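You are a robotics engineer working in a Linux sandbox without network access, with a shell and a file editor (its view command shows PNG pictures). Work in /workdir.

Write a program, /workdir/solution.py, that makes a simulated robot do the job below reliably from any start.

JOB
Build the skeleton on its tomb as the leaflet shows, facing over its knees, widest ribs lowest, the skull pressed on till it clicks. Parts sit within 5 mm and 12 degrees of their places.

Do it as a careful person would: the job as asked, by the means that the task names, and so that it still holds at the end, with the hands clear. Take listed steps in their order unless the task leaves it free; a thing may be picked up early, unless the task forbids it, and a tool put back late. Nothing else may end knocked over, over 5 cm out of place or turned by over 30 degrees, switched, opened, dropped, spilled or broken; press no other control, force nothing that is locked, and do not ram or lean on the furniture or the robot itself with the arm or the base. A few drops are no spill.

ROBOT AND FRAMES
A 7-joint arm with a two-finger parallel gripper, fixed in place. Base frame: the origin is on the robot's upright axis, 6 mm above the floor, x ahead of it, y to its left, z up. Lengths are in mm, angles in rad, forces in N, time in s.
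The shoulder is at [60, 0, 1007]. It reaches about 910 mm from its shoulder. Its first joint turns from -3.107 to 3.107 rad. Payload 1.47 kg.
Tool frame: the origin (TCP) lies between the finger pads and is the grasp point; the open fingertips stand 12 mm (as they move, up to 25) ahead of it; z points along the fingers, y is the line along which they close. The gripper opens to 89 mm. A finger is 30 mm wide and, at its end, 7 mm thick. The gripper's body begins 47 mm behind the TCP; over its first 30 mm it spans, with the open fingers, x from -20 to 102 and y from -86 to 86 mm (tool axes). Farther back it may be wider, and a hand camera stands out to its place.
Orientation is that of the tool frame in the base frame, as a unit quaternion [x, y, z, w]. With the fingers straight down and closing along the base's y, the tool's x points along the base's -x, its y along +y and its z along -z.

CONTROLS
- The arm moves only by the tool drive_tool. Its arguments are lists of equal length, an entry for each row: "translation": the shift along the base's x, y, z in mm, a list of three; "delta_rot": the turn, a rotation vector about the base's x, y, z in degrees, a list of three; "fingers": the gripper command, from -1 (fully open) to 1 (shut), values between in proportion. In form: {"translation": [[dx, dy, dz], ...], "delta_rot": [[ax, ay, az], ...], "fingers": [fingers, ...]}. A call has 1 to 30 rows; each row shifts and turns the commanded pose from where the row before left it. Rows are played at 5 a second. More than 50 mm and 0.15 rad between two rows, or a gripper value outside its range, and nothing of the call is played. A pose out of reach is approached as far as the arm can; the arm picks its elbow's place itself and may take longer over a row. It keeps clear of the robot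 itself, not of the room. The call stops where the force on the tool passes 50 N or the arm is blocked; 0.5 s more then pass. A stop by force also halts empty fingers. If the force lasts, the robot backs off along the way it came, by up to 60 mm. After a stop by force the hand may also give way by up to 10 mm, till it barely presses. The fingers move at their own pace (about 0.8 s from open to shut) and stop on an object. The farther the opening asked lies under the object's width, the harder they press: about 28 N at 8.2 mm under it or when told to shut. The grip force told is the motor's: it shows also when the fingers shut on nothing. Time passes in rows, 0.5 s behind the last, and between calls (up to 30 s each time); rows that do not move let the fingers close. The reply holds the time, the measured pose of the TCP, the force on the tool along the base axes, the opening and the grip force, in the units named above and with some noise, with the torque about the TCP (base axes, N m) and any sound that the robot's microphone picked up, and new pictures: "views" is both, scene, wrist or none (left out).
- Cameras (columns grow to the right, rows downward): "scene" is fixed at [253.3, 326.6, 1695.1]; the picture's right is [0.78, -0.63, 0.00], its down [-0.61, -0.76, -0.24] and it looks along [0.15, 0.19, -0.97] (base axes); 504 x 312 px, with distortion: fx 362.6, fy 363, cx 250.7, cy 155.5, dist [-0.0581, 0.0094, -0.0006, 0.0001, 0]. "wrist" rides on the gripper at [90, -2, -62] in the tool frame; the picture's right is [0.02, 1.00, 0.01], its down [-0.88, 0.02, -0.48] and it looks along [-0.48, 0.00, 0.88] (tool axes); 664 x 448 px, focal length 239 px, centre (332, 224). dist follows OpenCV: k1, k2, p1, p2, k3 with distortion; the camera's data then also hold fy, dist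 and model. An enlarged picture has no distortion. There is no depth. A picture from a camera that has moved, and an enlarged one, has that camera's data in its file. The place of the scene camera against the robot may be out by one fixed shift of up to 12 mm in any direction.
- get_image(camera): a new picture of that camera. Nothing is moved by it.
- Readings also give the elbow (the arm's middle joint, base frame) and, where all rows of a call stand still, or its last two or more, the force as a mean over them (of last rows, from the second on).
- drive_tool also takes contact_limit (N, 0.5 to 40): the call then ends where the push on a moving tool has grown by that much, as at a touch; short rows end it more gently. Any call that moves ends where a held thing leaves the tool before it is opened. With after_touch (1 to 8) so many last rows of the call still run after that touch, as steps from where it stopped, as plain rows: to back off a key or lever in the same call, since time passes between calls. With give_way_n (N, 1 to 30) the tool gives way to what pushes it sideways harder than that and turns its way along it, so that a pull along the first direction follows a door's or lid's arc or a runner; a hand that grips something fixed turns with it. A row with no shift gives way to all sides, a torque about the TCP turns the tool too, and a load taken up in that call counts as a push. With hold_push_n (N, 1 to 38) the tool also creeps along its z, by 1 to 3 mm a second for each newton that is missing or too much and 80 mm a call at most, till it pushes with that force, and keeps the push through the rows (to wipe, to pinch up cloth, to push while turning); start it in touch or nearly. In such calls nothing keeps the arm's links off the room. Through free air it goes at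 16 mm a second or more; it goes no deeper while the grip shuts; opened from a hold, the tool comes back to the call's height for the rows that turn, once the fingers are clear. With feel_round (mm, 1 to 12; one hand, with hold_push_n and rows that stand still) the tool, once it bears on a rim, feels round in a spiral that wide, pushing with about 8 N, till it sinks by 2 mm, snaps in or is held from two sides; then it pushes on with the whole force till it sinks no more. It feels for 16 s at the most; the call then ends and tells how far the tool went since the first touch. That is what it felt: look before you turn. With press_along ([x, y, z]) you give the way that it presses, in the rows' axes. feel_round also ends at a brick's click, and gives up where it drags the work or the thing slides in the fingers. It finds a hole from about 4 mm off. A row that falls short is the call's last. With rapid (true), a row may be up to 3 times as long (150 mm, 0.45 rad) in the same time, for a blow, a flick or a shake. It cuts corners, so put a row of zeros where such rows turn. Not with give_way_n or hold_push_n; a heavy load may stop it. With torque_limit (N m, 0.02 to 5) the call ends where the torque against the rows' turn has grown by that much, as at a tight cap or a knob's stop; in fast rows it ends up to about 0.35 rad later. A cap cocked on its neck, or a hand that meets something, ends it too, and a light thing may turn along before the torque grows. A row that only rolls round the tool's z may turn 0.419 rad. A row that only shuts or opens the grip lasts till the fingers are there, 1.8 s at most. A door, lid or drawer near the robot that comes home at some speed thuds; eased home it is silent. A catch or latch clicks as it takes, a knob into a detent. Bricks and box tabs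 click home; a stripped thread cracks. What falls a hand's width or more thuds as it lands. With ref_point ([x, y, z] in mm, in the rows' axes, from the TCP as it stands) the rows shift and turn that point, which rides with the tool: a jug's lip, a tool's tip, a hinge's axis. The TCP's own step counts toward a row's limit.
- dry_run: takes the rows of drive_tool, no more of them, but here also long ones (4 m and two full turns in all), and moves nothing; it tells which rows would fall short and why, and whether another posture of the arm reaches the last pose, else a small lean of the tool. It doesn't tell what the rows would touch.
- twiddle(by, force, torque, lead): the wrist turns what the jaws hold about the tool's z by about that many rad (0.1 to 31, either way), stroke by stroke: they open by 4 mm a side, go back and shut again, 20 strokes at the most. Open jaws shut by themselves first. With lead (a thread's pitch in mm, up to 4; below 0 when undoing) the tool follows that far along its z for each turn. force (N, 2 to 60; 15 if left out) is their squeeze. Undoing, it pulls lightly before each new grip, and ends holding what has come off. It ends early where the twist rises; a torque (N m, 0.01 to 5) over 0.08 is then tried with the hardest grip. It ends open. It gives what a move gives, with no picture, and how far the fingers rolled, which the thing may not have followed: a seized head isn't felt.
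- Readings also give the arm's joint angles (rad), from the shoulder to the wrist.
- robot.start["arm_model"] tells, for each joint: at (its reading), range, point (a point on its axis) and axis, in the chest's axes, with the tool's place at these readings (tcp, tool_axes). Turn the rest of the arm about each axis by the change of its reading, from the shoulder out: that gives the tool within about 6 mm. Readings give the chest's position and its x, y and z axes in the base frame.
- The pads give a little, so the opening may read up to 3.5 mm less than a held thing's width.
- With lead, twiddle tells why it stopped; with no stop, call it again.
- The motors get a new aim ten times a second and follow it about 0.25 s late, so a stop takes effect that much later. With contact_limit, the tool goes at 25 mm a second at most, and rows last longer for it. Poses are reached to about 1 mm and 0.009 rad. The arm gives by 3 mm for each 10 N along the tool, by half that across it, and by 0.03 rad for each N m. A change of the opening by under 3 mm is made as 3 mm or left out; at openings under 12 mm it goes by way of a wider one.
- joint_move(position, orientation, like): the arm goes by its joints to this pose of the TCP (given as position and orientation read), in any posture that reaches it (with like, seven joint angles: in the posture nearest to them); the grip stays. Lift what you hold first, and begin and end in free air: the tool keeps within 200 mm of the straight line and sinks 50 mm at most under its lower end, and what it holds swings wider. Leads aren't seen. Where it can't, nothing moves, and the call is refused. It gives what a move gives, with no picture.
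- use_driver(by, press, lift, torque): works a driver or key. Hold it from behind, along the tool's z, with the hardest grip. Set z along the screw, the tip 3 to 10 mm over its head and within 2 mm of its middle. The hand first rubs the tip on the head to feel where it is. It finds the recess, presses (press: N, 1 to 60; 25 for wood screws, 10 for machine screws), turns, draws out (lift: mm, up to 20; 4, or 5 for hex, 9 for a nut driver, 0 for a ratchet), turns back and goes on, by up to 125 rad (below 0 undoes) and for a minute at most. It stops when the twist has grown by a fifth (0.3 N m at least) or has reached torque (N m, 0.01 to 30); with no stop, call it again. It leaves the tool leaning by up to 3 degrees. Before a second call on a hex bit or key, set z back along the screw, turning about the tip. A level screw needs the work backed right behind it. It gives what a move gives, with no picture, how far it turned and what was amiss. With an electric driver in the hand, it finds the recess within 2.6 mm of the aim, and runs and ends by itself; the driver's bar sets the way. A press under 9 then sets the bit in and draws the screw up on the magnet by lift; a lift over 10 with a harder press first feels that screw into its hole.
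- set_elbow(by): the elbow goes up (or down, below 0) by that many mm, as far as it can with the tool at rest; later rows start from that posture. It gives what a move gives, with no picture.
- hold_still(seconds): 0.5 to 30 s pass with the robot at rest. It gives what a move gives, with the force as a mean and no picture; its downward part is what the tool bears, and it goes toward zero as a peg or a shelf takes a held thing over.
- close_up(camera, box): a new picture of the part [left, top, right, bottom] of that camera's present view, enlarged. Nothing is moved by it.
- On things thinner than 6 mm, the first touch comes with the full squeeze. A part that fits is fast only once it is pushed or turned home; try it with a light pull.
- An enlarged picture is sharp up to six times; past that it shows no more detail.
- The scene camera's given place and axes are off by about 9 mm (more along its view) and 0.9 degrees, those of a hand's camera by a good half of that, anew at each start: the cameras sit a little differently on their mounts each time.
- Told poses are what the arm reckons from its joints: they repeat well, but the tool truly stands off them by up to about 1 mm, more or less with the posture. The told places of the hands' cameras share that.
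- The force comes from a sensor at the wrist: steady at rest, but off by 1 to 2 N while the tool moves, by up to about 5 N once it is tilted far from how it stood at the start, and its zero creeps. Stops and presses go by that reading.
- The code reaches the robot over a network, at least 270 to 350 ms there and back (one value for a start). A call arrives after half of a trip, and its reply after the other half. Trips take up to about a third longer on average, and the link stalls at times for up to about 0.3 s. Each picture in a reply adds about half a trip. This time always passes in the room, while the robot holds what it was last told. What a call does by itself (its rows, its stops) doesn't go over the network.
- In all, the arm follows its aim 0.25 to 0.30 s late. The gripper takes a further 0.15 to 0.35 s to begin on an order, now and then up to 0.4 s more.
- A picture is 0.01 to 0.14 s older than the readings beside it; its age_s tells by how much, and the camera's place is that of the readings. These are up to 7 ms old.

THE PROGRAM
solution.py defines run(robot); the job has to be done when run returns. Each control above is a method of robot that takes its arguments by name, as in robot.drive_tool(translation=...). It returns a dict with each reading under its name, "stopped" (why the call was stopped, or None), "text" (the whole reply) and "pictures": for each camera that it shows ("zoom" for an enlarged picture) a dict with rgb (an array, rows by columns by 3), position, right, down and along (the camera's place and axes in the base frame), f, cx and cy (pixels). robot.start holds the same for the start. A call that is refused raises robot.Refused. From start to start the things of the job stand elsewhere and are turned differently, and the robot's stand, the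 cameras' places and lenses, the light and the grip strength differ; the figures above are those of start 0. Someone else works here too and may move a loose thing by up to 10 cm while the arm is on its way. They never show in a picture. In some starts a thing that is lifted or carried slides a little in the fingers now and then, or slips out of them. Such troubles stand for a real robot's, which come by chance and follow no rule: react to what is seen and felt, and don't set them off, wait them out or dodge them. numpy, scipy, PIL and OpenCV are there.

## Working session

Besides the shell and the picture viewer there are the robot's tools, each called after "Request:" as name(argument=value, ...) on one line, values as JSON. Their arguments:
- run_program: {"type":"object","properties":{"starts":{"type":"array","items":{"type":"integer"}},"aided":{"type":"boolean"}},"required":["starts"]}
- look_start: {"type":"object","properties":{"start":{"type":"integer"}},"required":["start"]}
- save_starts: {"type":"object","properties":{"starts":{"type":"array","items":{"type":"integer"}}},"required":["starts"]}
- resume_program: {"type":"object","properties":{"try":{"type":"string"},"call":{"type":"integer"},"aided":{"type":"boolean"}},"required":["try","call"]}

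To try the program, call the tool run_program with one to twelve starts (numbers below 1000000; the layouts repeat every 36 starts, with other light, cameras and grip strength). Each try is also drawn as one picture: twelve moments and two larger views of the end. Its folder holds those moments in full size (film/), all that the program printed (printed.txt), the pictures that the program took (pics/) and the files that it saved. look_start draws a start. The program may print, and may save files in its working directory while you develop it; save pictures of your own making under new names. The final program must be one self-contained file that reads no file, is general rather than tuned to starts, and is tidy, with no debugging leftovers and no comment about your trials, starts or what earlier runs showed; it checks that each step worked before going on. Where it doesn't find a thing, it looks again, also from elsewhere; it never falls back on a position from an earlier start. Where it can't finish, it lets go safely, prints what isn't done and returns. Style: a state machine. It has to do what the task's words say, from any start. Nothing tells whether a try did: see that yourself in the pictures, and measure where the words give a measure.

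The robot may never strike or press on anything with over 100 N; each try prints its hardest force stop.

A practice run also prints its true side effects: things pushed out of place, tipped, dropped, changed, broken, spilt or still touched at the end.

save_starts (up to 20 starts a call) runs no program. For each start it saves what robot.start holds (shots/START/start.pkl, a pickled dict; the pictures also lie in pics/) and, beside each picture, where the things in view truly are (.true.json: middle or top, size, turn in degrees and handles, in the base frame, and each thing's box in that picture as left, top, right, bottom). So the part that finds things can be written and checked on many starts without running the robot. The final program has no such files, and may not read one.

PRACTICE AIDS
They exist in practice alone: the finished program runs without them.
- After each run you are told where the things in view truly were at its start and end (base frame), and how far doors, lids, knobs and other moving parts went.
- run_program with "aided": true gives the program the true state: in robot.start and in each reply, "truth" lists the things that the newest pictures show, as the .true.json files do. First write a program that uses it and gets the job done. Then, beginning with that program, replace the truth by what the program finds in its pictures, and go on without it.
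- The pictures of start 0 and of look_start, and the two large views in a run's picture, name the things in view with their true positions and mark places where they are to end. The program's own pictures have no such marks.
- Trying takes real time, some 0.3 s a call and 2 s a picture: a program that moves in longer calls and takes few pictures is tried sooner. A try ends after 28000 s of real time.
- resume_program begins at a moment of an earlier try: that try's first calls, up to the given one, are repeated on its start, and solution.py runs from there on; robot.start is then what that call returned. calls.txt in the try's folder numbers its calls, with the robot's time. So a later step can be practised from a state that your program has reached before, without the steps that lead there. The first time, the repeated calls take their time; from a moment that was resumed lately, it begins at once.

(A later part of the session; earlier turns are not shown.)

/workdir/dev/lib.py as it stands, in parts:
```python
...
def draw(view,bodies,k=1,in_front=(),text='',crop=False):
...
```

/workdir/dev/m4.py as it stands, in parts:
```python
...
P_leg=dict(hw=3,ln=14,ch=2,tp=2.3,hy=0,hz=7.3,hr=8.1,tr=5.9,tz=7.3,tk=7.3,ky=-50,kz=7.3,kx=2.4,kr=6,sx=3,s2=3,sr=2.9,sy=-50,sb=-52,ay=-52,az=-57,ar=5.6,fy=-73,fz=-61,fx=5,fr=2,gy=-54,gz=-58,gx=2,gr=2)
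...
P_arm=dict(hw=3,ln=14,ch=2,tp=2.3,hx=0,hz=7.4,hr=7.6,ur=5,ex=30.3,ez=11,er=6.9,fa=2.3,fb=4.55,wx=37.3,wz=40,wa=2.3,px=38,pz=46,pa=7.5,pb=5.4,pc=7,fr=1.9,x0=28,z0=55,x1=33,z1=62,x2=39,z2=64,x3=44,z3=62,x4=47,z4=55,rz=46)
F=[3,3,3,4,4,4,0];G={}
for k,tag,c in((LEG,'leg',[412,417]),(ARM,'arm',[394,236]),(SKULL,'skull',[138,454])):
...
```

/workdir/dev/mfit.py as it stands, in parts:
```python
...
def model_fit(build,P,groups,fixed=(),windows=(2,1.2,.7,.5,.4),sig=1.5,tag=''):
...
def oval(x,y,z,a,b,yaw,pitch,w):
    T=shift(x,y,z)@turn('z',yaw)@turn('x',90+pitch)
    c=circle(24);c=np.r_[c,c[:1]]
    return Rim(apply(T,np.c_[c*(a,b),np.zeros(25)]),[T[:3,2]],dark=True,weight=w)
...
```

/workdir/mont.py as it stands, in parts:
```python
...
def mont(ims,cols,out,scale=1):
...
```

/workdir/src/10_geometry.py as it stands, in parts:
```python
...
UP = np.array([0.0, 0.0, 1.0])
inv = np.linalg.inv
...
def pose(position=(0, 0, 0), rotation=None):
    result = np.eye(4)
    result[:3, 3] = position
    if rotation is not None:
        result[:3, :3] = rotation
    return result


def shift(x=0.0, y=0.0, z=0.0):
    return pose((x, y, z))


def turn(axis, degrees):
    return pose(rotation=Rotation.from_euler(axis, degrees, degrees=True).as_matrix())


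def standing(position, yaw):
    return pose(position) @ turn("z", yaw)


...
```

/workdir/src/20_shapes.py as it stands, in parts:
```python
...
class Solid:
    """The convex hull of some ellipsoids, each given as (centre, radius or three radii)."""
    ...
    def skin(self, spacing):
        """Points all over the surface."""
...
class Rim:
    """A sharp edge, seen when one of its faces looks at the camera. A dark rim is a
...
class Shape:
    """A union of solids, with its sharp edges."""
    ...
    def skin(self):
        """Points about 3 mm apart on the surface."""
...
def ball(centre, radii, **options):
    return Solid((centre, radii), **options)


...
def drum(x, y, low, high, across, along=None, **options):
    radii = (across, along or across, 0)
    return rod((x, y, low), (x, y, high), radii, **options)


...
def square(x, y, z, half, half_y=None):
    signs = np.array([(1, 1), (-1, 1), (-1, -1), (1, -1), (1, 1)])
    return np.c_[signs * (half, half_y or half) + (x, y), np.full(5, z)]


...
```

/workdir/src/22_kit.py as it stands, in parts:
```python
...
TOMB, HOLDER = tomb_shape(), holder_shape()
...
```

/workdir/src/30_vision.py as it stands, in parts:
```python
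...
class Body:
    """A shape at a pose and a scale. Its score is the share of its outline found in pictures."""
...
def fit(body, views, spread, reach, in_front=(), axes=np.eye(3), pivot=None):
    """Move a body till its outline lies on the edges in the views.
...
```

View /workdir/tmp/m.png

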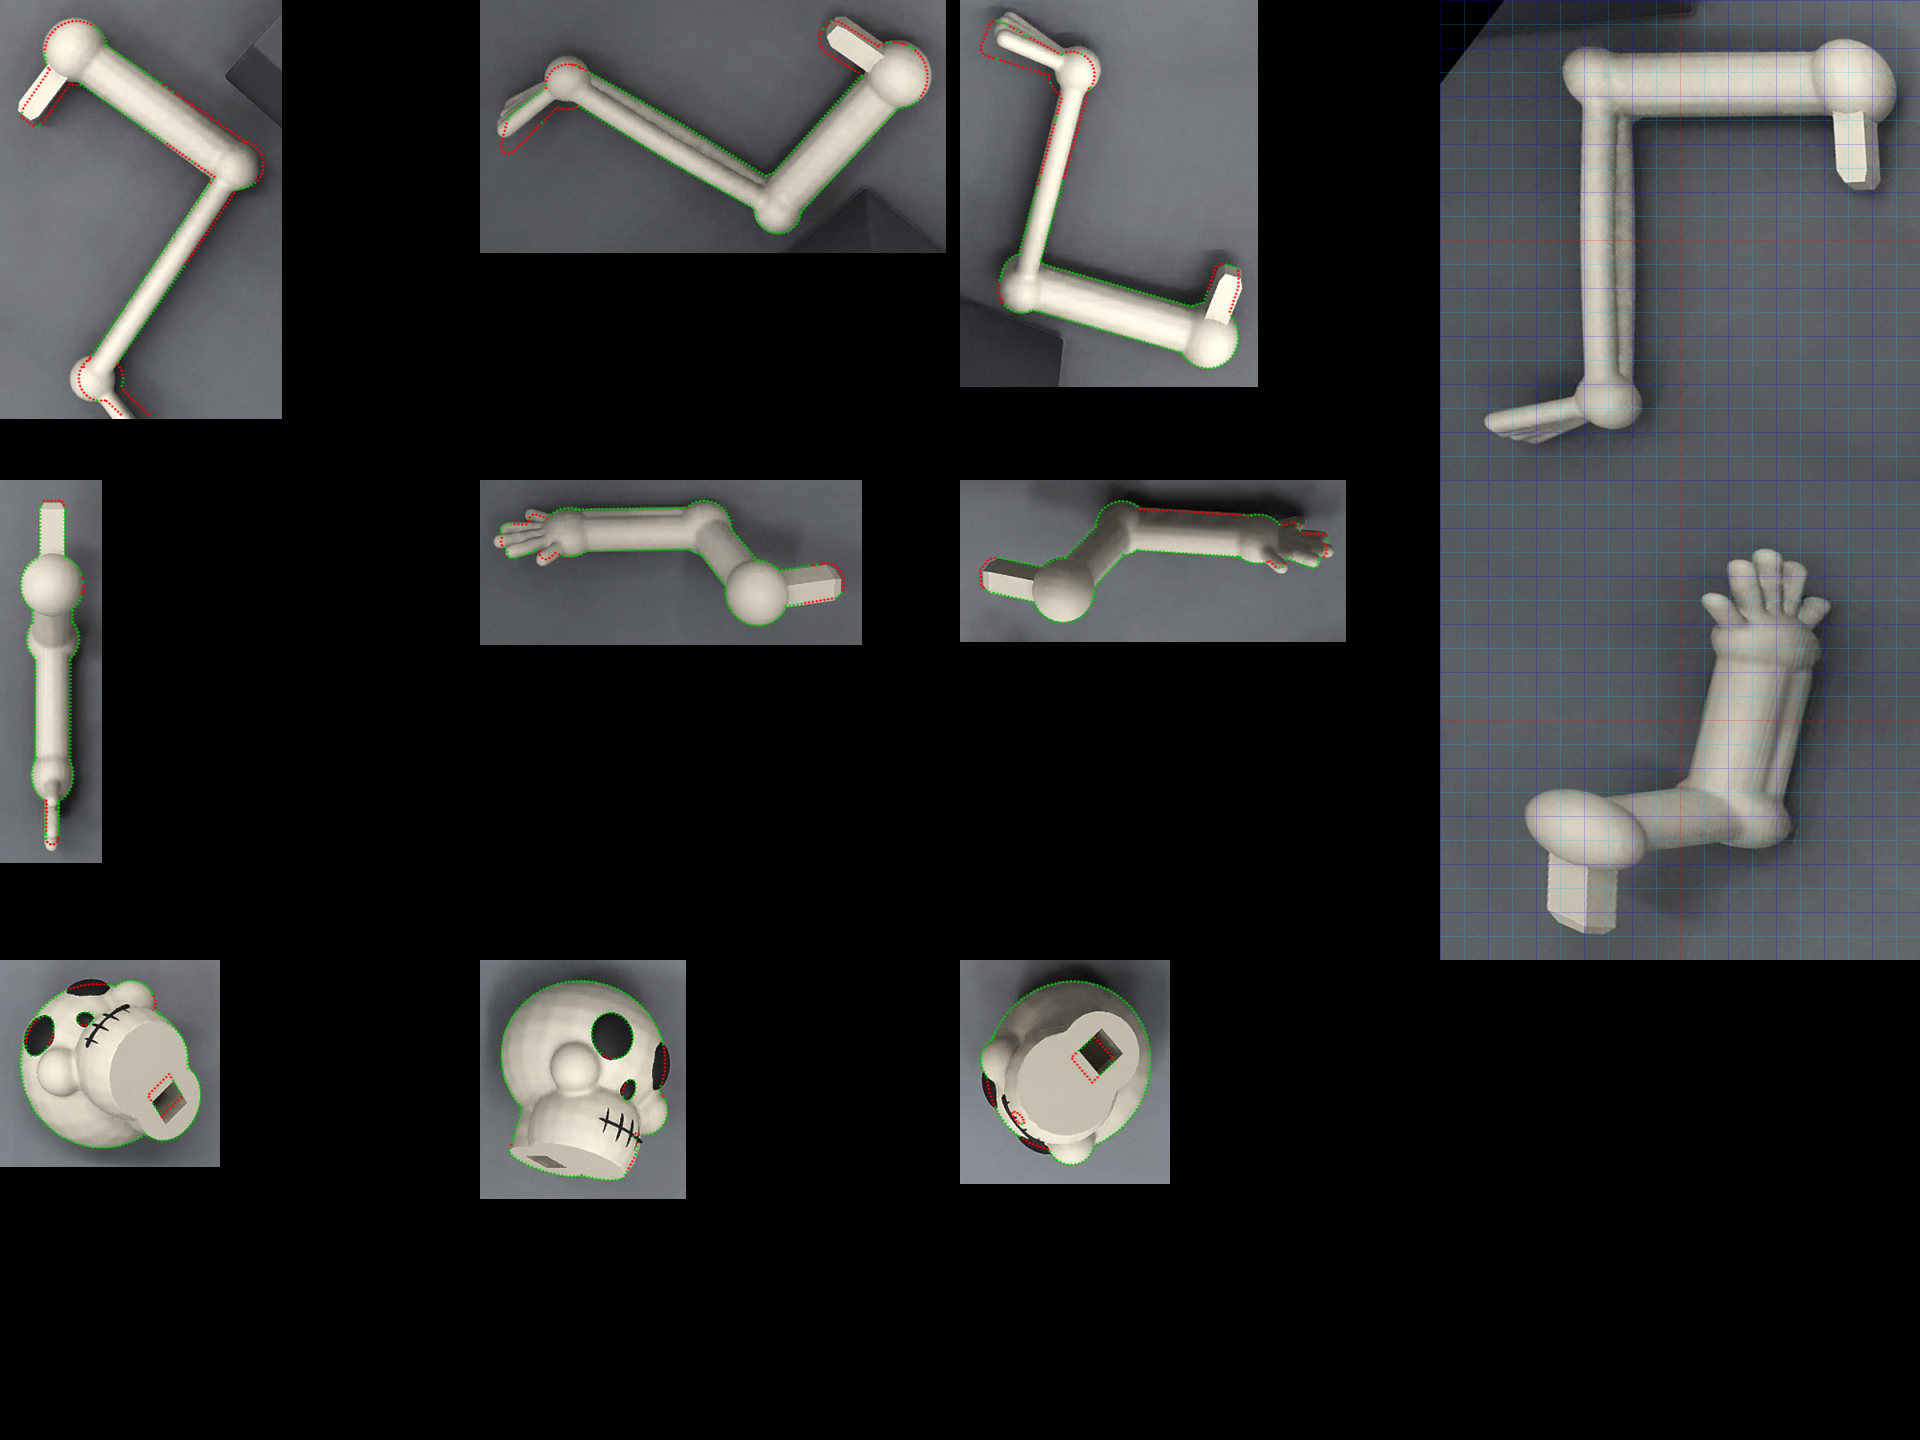

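```bash
cd /workdir/dev && python3 - <<'EOF'
s=open('m4.py').read()
s=s[:s.index('F=[3,3,3')]+'''
F=[3,3,3,4,4,4,0];G=pickle.load(open('/workdir/tmp/g.pkl','rb'))
P_leg.update(hz=8,tz=8,tk=6,kz=6,ay=-50,sb=-50,az=-58.5,fy=-69,fz=-64,gy=-52,gz=-60,ln=13)
P_arm.update(ln=13)
def m_skull(hw,a,b,c,cy,cz,kx,ky,kz,kr,jy,jz,ja,jb,jc,j0,j1,j2,nr,ex,ey,ez,ea,eb,eyaw,ep,oy,oz,oa,ob,op):
    S=[ball((0,cy,cz),(a,b,c)),Solid(((0,jy,jz),(ja,jb,jc)),((0,j2,0),(j0,j1,0))),drum(0,0,0,14,nr)];R=[oval(0,oy,oz,oa,ob,0,op*5,1),Rim(square(0,0,0,hw)[::-1],[-UP],dark=True,weight=6)]
    for s in(1,-1): S.append(ball((s*kx,ky,kz),kr));R.append(oval(s*ex,ey,ez,ea,eb,s*eyaw*5,ep*5,1.5))
    return Shape(S,R)
P_skull=dict(hw=3.6,a=20.3,b=21.7,c=19,cy=-2.9,cz=27,kx=12.4,ky=-15.9,kz=18.1,kr=6,jy=-11.3,jz=6.2,ja=13.5,jb=12.35,jc=6,j0=11.5,j1=11.5,j2=-11.3,nr=9.5,ex=8.75,ey=-21.6,ez=27.7,ea=5.3,eb=5.8,eyaw=5.3,ep=-1,oy=-22.6,oz=17.6,oa=1.9,ob=2.6,op=2.2)
H=fit(Body(HOLDER,standing([306,510,740],-38),1),W[:8],[3,3,3,0,0,3,0],3)
for m,P,tag,org,tl,vs,hs,gi,op in((m_leg,P_leg,'leg',[(-24,-44.5),(24,-44.5)],turn('x',2),range(16,21),28,27,11),(m_arm,P_arm,'arm',[(-25,45),(-25,0)],turn('y',2),range(21,26),34,33,9.7),(m_skull,P_skull,'skull',[],0,0,38,0,40.5)):
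    g=[];lv=[v for v in V if v.tag==tag]
    if tag=='leg': lv=[lv[i] for i in(1,3,4)]
    def add(T,views,n=2):
        b=Body(m(**P),T,1)
        for k in range(n): b=fit(b,views,F,4)
        g.append(dict(pose=b.pose,scale=1,views=views,spread=F));return b
    add(G[tag]@shift(0,2.5 if tag=='skull' else 0,0),lv)
    if tag=='leg': add(G[tag],[v for v in V if v.tag==tag][:1])
    for o in org: b=add(H.pose@shift(*o,70)@tl,[W[i] for i in vs])
    if tag=='skull': b=add(standing([161,437,740],-74)@shift(0,2.5,0),W[8:16]);grip=pose([161.3,437.4,777.7],W[38].tool[:3,:3])
    else: grip=W[gi].tool
    W[hs].opening=op;add(W[hs].tool@inv(grip)@b.pose,[W[hs]],1)
    P,B=model_fit(m,P,g,['hz'] if tag!='skull' else [],windows=(3,2,1.5,1.2,1,.7,.5,.5,.4),sig=2.5)
    for b,x in zip(B,g):
        r=inv(H.pose)@b.pose
        if abs(r[2,3]-70)<5: print('in holder',r[:3,3],Rotation.from_matrix(r[:3,:3]).as_rotvec(degrees=True))
    print('extent',np.ptp(B[0].shape.skin(),axis=0))
    ims+=[draw(v,[B[0]],1.2,crop=True) for v in g[0]['views'][:3]]+[draw(g[-1]['views'][0],[B[-1]],1,crop=True),draw(g[-2]['views'][1],[B[-2]],1,crop=True)]
mont(ims,5,'/workdir/tmp/m.png',.8)
'''
open('m5.py','w').write(s)
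EOF
python3 m5.py
```

```text
 med 0.044 hw=3.01, ln=12.86, ch=1.78, tp=2.06, hy=-1.06, hz=8.00, hr=8.10, tr=5.90, tz=8.00, tk=5.94, ky=-50.93, kz=5.84, kx=2.34, kr=6.16, sx=2.87, s2=3.29, sr=2.85, sy=-51.00, sb=-50.99, ay=-51.00, az=-58.82, ar=5.68, fy=-69.80, fz=-64.87, fx=4.73, fr=2.24, gy=-52.41, gz=-59.32, gx=0.72, gr=1.91
    [424.57 455.85 748.5 ] 137.03 90.57 1.0 [0.94 0.97 0.89]
    [424.45 456.05 748.31] 151.36 90.76 1.0 [0.92]
    [260.15 490.11 810.38] -38.41 0.36 1.0 [0.91 0.6  0.88 0.82 0.82]
    [297.76 460.27 810.47] -38.44 0.34 1.0 [0.94 0.88 0.59 0.88 0.81]
    [297.03 461.41 974.96] -38.17 0.68 1.0 [1.]
in holder [-24.25 -43.14  70.  ] [-0.35  0.05  0.06]
in holder [ 23.76 -43.1   70.08] [-0.32  0.09  0.04]
extent [16.35 78.7  82.79]
 med 0.033 hw=3.04, ln=13.23, ch=2.15, tp=2.01, hx=0.46, hz=7.40, hr=7.59, ur=5.07, ex=30.56, ez=11.52, er=6.91, fa=2.04, fb=4.38, wx=37.31, wz=41.18, wa=2.03, px=37.57, pz=46.34, pa=7.67, pb=5.42, pc=7.14, fr=1.81, x0=27.50, z0=54.91, x1=32.79, z1=61.97, x2=38.07, z2=64.24, x3=43.19, z3=61.66, x4=48.03, z4=54.34, rz=43.17
    [412.27 260.64 772.17] -126.14 73.03 1.0 [0.95 0.99 0.98 0.96 0.89]
    [313.19 560.16 810.57] -38.47 1.59 1.0 [0.98 0.97 0.89 0.85 0.87]
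    [285.84 525.66 810.61] -38.4 1.6 1.0 [1.   0.97 0.88 0.89 0.88]
    [285.79 526.46 945.85] -38.11 0.88 1.0 [0.87]
in holder [-26.32  44.7   70.18] [-0.07  1.59  0.01]
in holder [-26.26   0.68  70.22] [-0.07  1.6   0.07]
extent [56.51 15.17 79.11]
 med 0.04 hw=3.84, a=20.30, b=21.74, c=19.00, cy=-3.11, cz=27.02, kx=12.40, ky=-15.97, kz=17.98, kr=6.00, jy=-11.43, jz=5.22, ja=13.23, jb=12.78, jc=6.60, j0=11.60, j1=12.04, j2=-10.94, nr=9.40, ex=8.74, ey=-21.84, ez=27.61, ea=5.33, eb=5.87, eyaw=5.33, ep=-0.66, oy=-22.84, oz=17.53, oa=1.83, ob=2.54, op=1.74
    [145.25 439.12 779.15] 7.28 141.58 1.0 [0.94 0.91 0.95 0.92 0.96]
    [163.61 437.71 740.66] -74.03 0.43 1.0 [0.91 0.98 0.99 0.78 0.91 1.   1.   0.91]
    [162.91 437.96 963.75] -74.02 0.39 1.0 [0.94]
extent [39.98 42.82 47.21]
```

View /workdir/tmp/m.png

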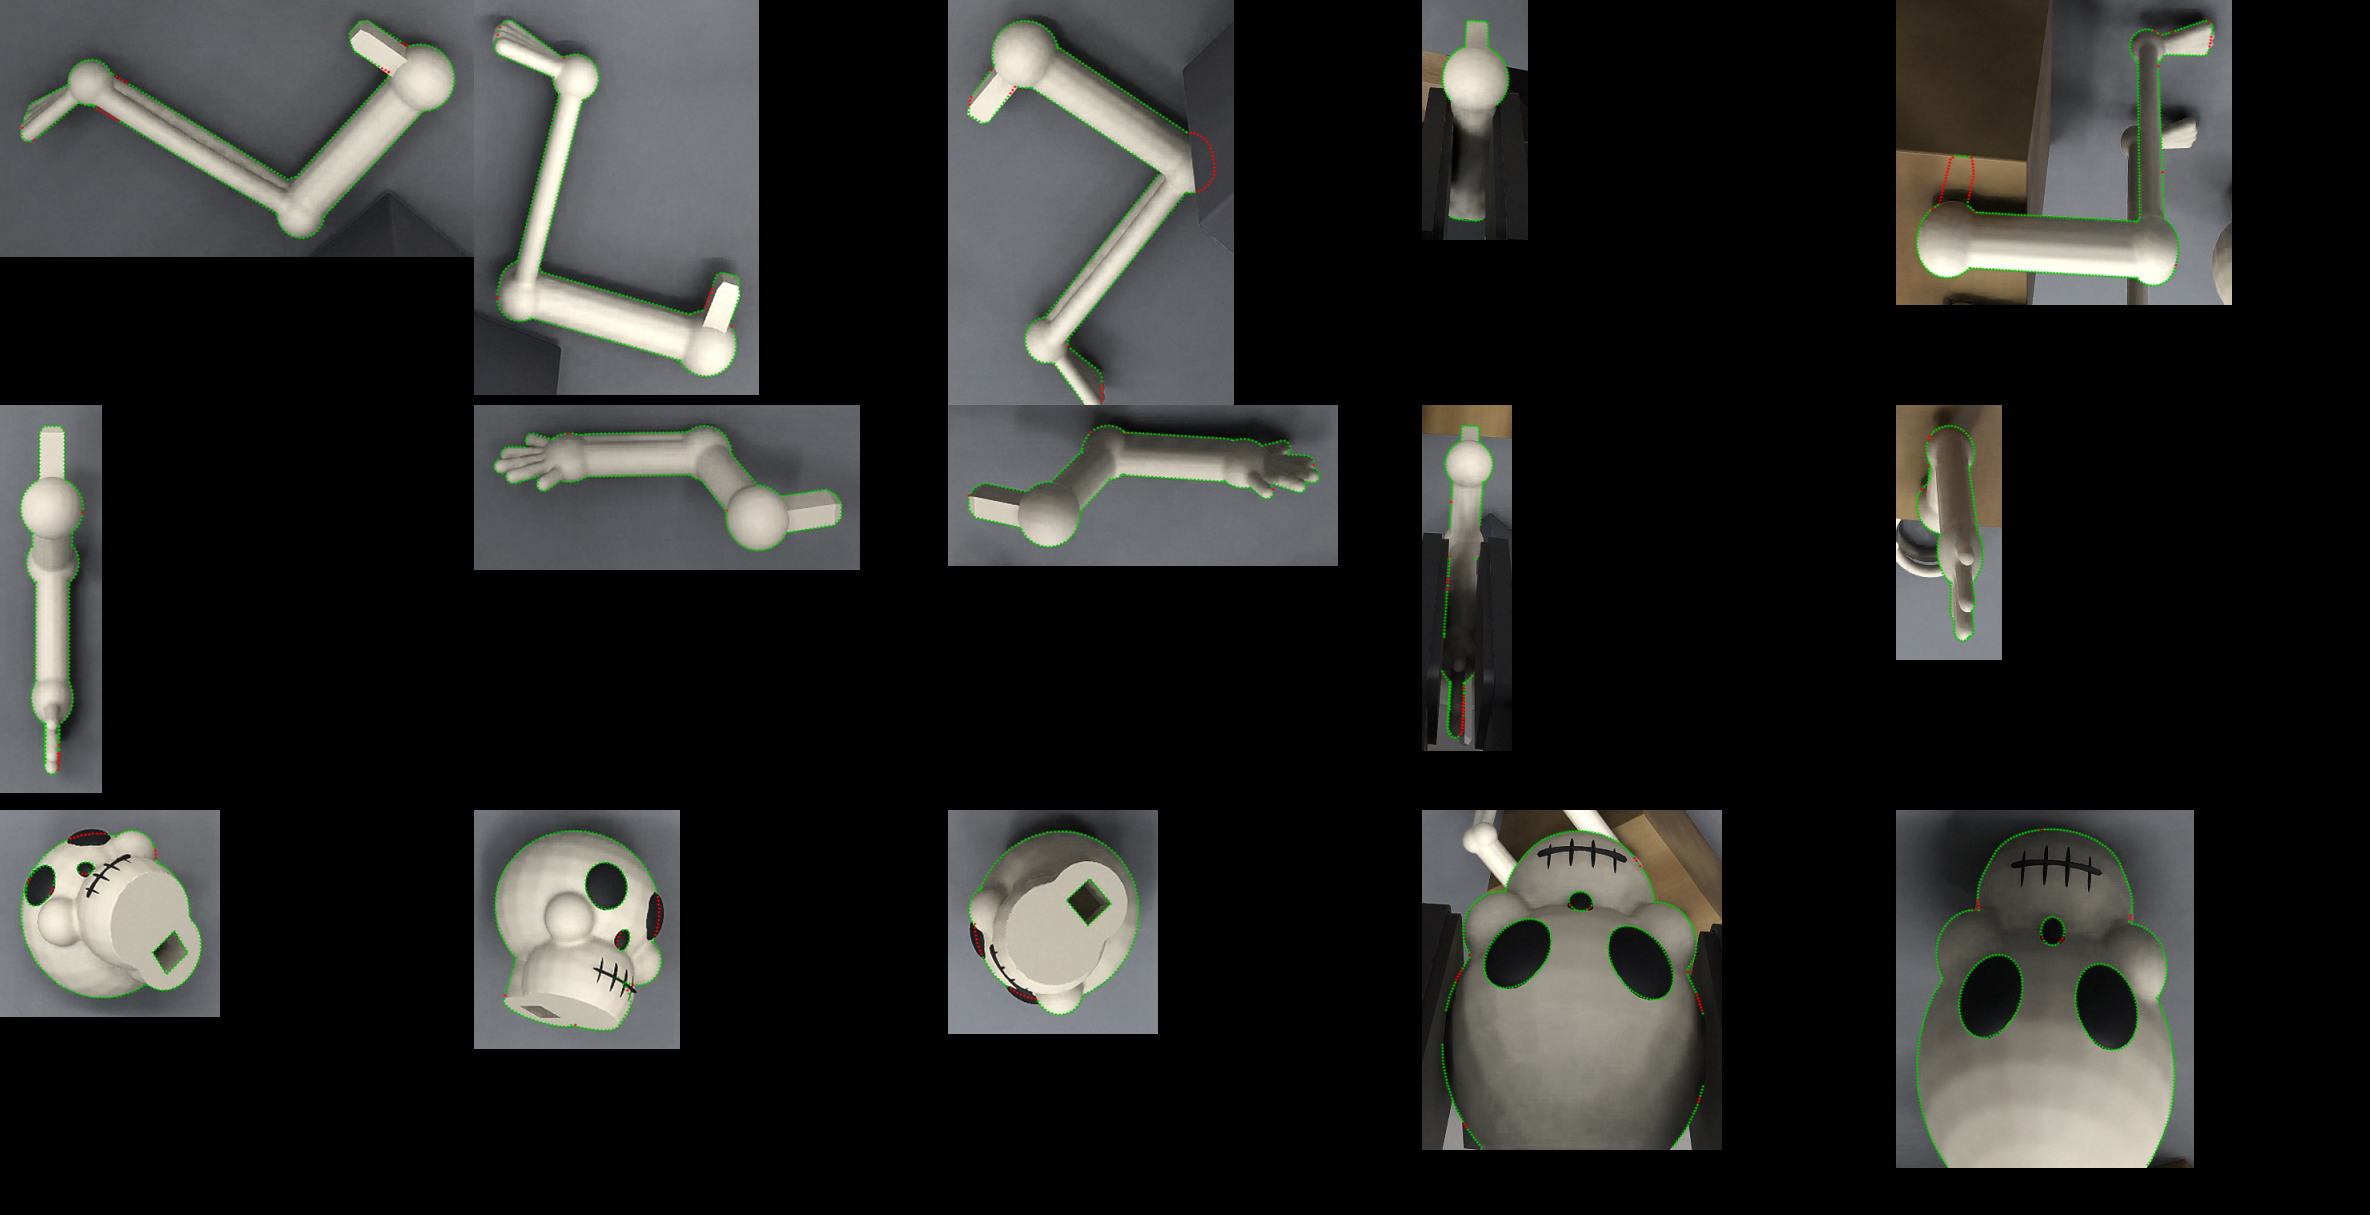

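```bash
cd /workdir/dev && python3 - <<'EOF'
s=open('m5.py').read()
s=s.replace("P_arm.update(ln=13)","""P_leg=dict(hw=3.01, ln=13, ch=2, tp=2.06, hy=-1.06, hz=8.00, hr=8.10, tr=5.90, tz=8.00, tk=5.94, ky=-50.93, kz=5.84, kx=2.34, kr=6.16, sx=2.87, s2=3.29, sr=2.85, sy=-51.00, sb=-50.99, ay=-51.00, az=-58.82, ar=5.68, fy=-69.80, fz=-64.87, fx=4.73, fr=2.24, gy=-52.41, gz=-59.32, gx=0.72, gr=1.91)
P_arm=dict(hw=3.04, ln=13.23, ch=2.15, tp=2.01, hx=0.46, hz=7.40, hr=7.59, ur=5.07, ex=30.56, ez=11.52, er=6.91, fa=2.04, fb=4.38, wx=37.31, wz=41.18, wa=2.03, px=37.57, pz=46.34, pa=7.67, pb=5.42, pc=7.14, fr=1.81, x0=27.50, z0=54.91, x1=32.79, z1=61.97, x2=38.07, z2=64.24, x3=43.19, z3=61.66, x4=48.03, z4=54.34, rz=43.17)
def rot(P,c,pairs,deg):
    Q=dict(P)
    for a,b in pairs:
        w=(Q[a]+1j*Q[b]-c)*np.exp(1j*np.radians(deg))+1j*c.imag;P[a]=w.real;P[b]=w.imag
rot(P_leg,-1.06+8j,[('hy','hz'),('ky','kz'),('sy','kz'),('sb','az'),('ay','az'),('fy','fz'),('gy','gz')],-3.5);P_leg['tk']=P_leg['kz']
rot(P_arm,.46+7.4j,[('hx','hz'),('ex','ez'),('wx','wz'),('px','pz')]+[(f'x{i}',f'z{i}') for i in range(5)],1.6)
""").replace("['hz'] if tag","['hz','hy','hx'] if tag").replace(",(m_skull,P_skull,'skull',[],0,0,38,0,40.5))",")")
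open('m5.py','w').write(s)
EOF
python3 m5.py
```

```text
 med 0.039 hw=3.04, ln=12.98, ch=1.94, tp=2.02, hy=0.00, hz=8.00, hr=8.10, tr=5.90, tz=7.97, tk=9.05, ky=-49.92, kz=9.08, kx=2.34, kr=6.16, sx=2.85, s2=3.32, sr=2.85, sy=-49.99, sb=-54.18, ay=-54.19, az=-55.44, ar=5.68, fy=-73.36, fz=-60.27, fx=4.78, fr=2.21, gy=-55.46, gz=-55.79, gx=0.58, gr=1.96
    [424.75 455.37 748.51] 136.8 90.64 1.0 [0.95 0.97 0.91]
    [424.64 455.56 748.3 ] 148.02 90.69 1.0 [0.93]
    [259.82 489.69 810.39] -38.41 3.37 1.0 [0.91 0.6  0.89 0.82 0.81]
    [297.43 459.86 810.48] -38.44 3.4 1.0 [0.97 0.89 0.61 0.87 0.82]
    [296.59 460.82 974.76] -38.17 2.92 1.0 [1.]
in holder [-24.25 -43.67  70.  ] [3.37 0.05 0.07]
in holder [ 23.75 -43.63  70.09] [3.4  0.08 0.03]
extent [15.88 82.99 78.29]
 med 0.032 hw=3.04, ln=13.24, ch=2.15, tp=1.98, hx=0.00, hz=7.40, hr=7.58, ur=5.07, ex=29.95, ez=12.38, er=6.91, fa=2.01, fb=4.38, wx=35.94, wz=42.61, wa=2.02, px=35.99, pz=47.39, pa=7.67, pb=5.42, pc=7.11, fr=1.80, x0=25.75, z0=55.73, x1=30.75, z1=62.87, x2=35.99, z2=65.30, x3=41.19, z3=62.88, x4=46.19, z4=55.70, rz=43.18
    [412.23 260.58 771.98] -126.01 74.7 1.0 [0.95 0.99 0.97 0.96 0.88]
    [313.38 560.01 810.56] -38.47 3.21 1.0 [0.98 0.96 0.89 0.85 0.87]
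    [286.03 525.52 810.6 ] -38.41 3.23 1.0 [0.99 0.95 0.89 0.89 0.89]
    [286.04 526.28 945.78] -38.09 2.19 1.0 [0.87]
in holder [-26.07  44.7   70.17] [-0.08  3.21  0.01]
in holder [-26.02   0.68  70.21] [-0.07  3.23  0.07]
extent [55.39 15.17 80.17]
```

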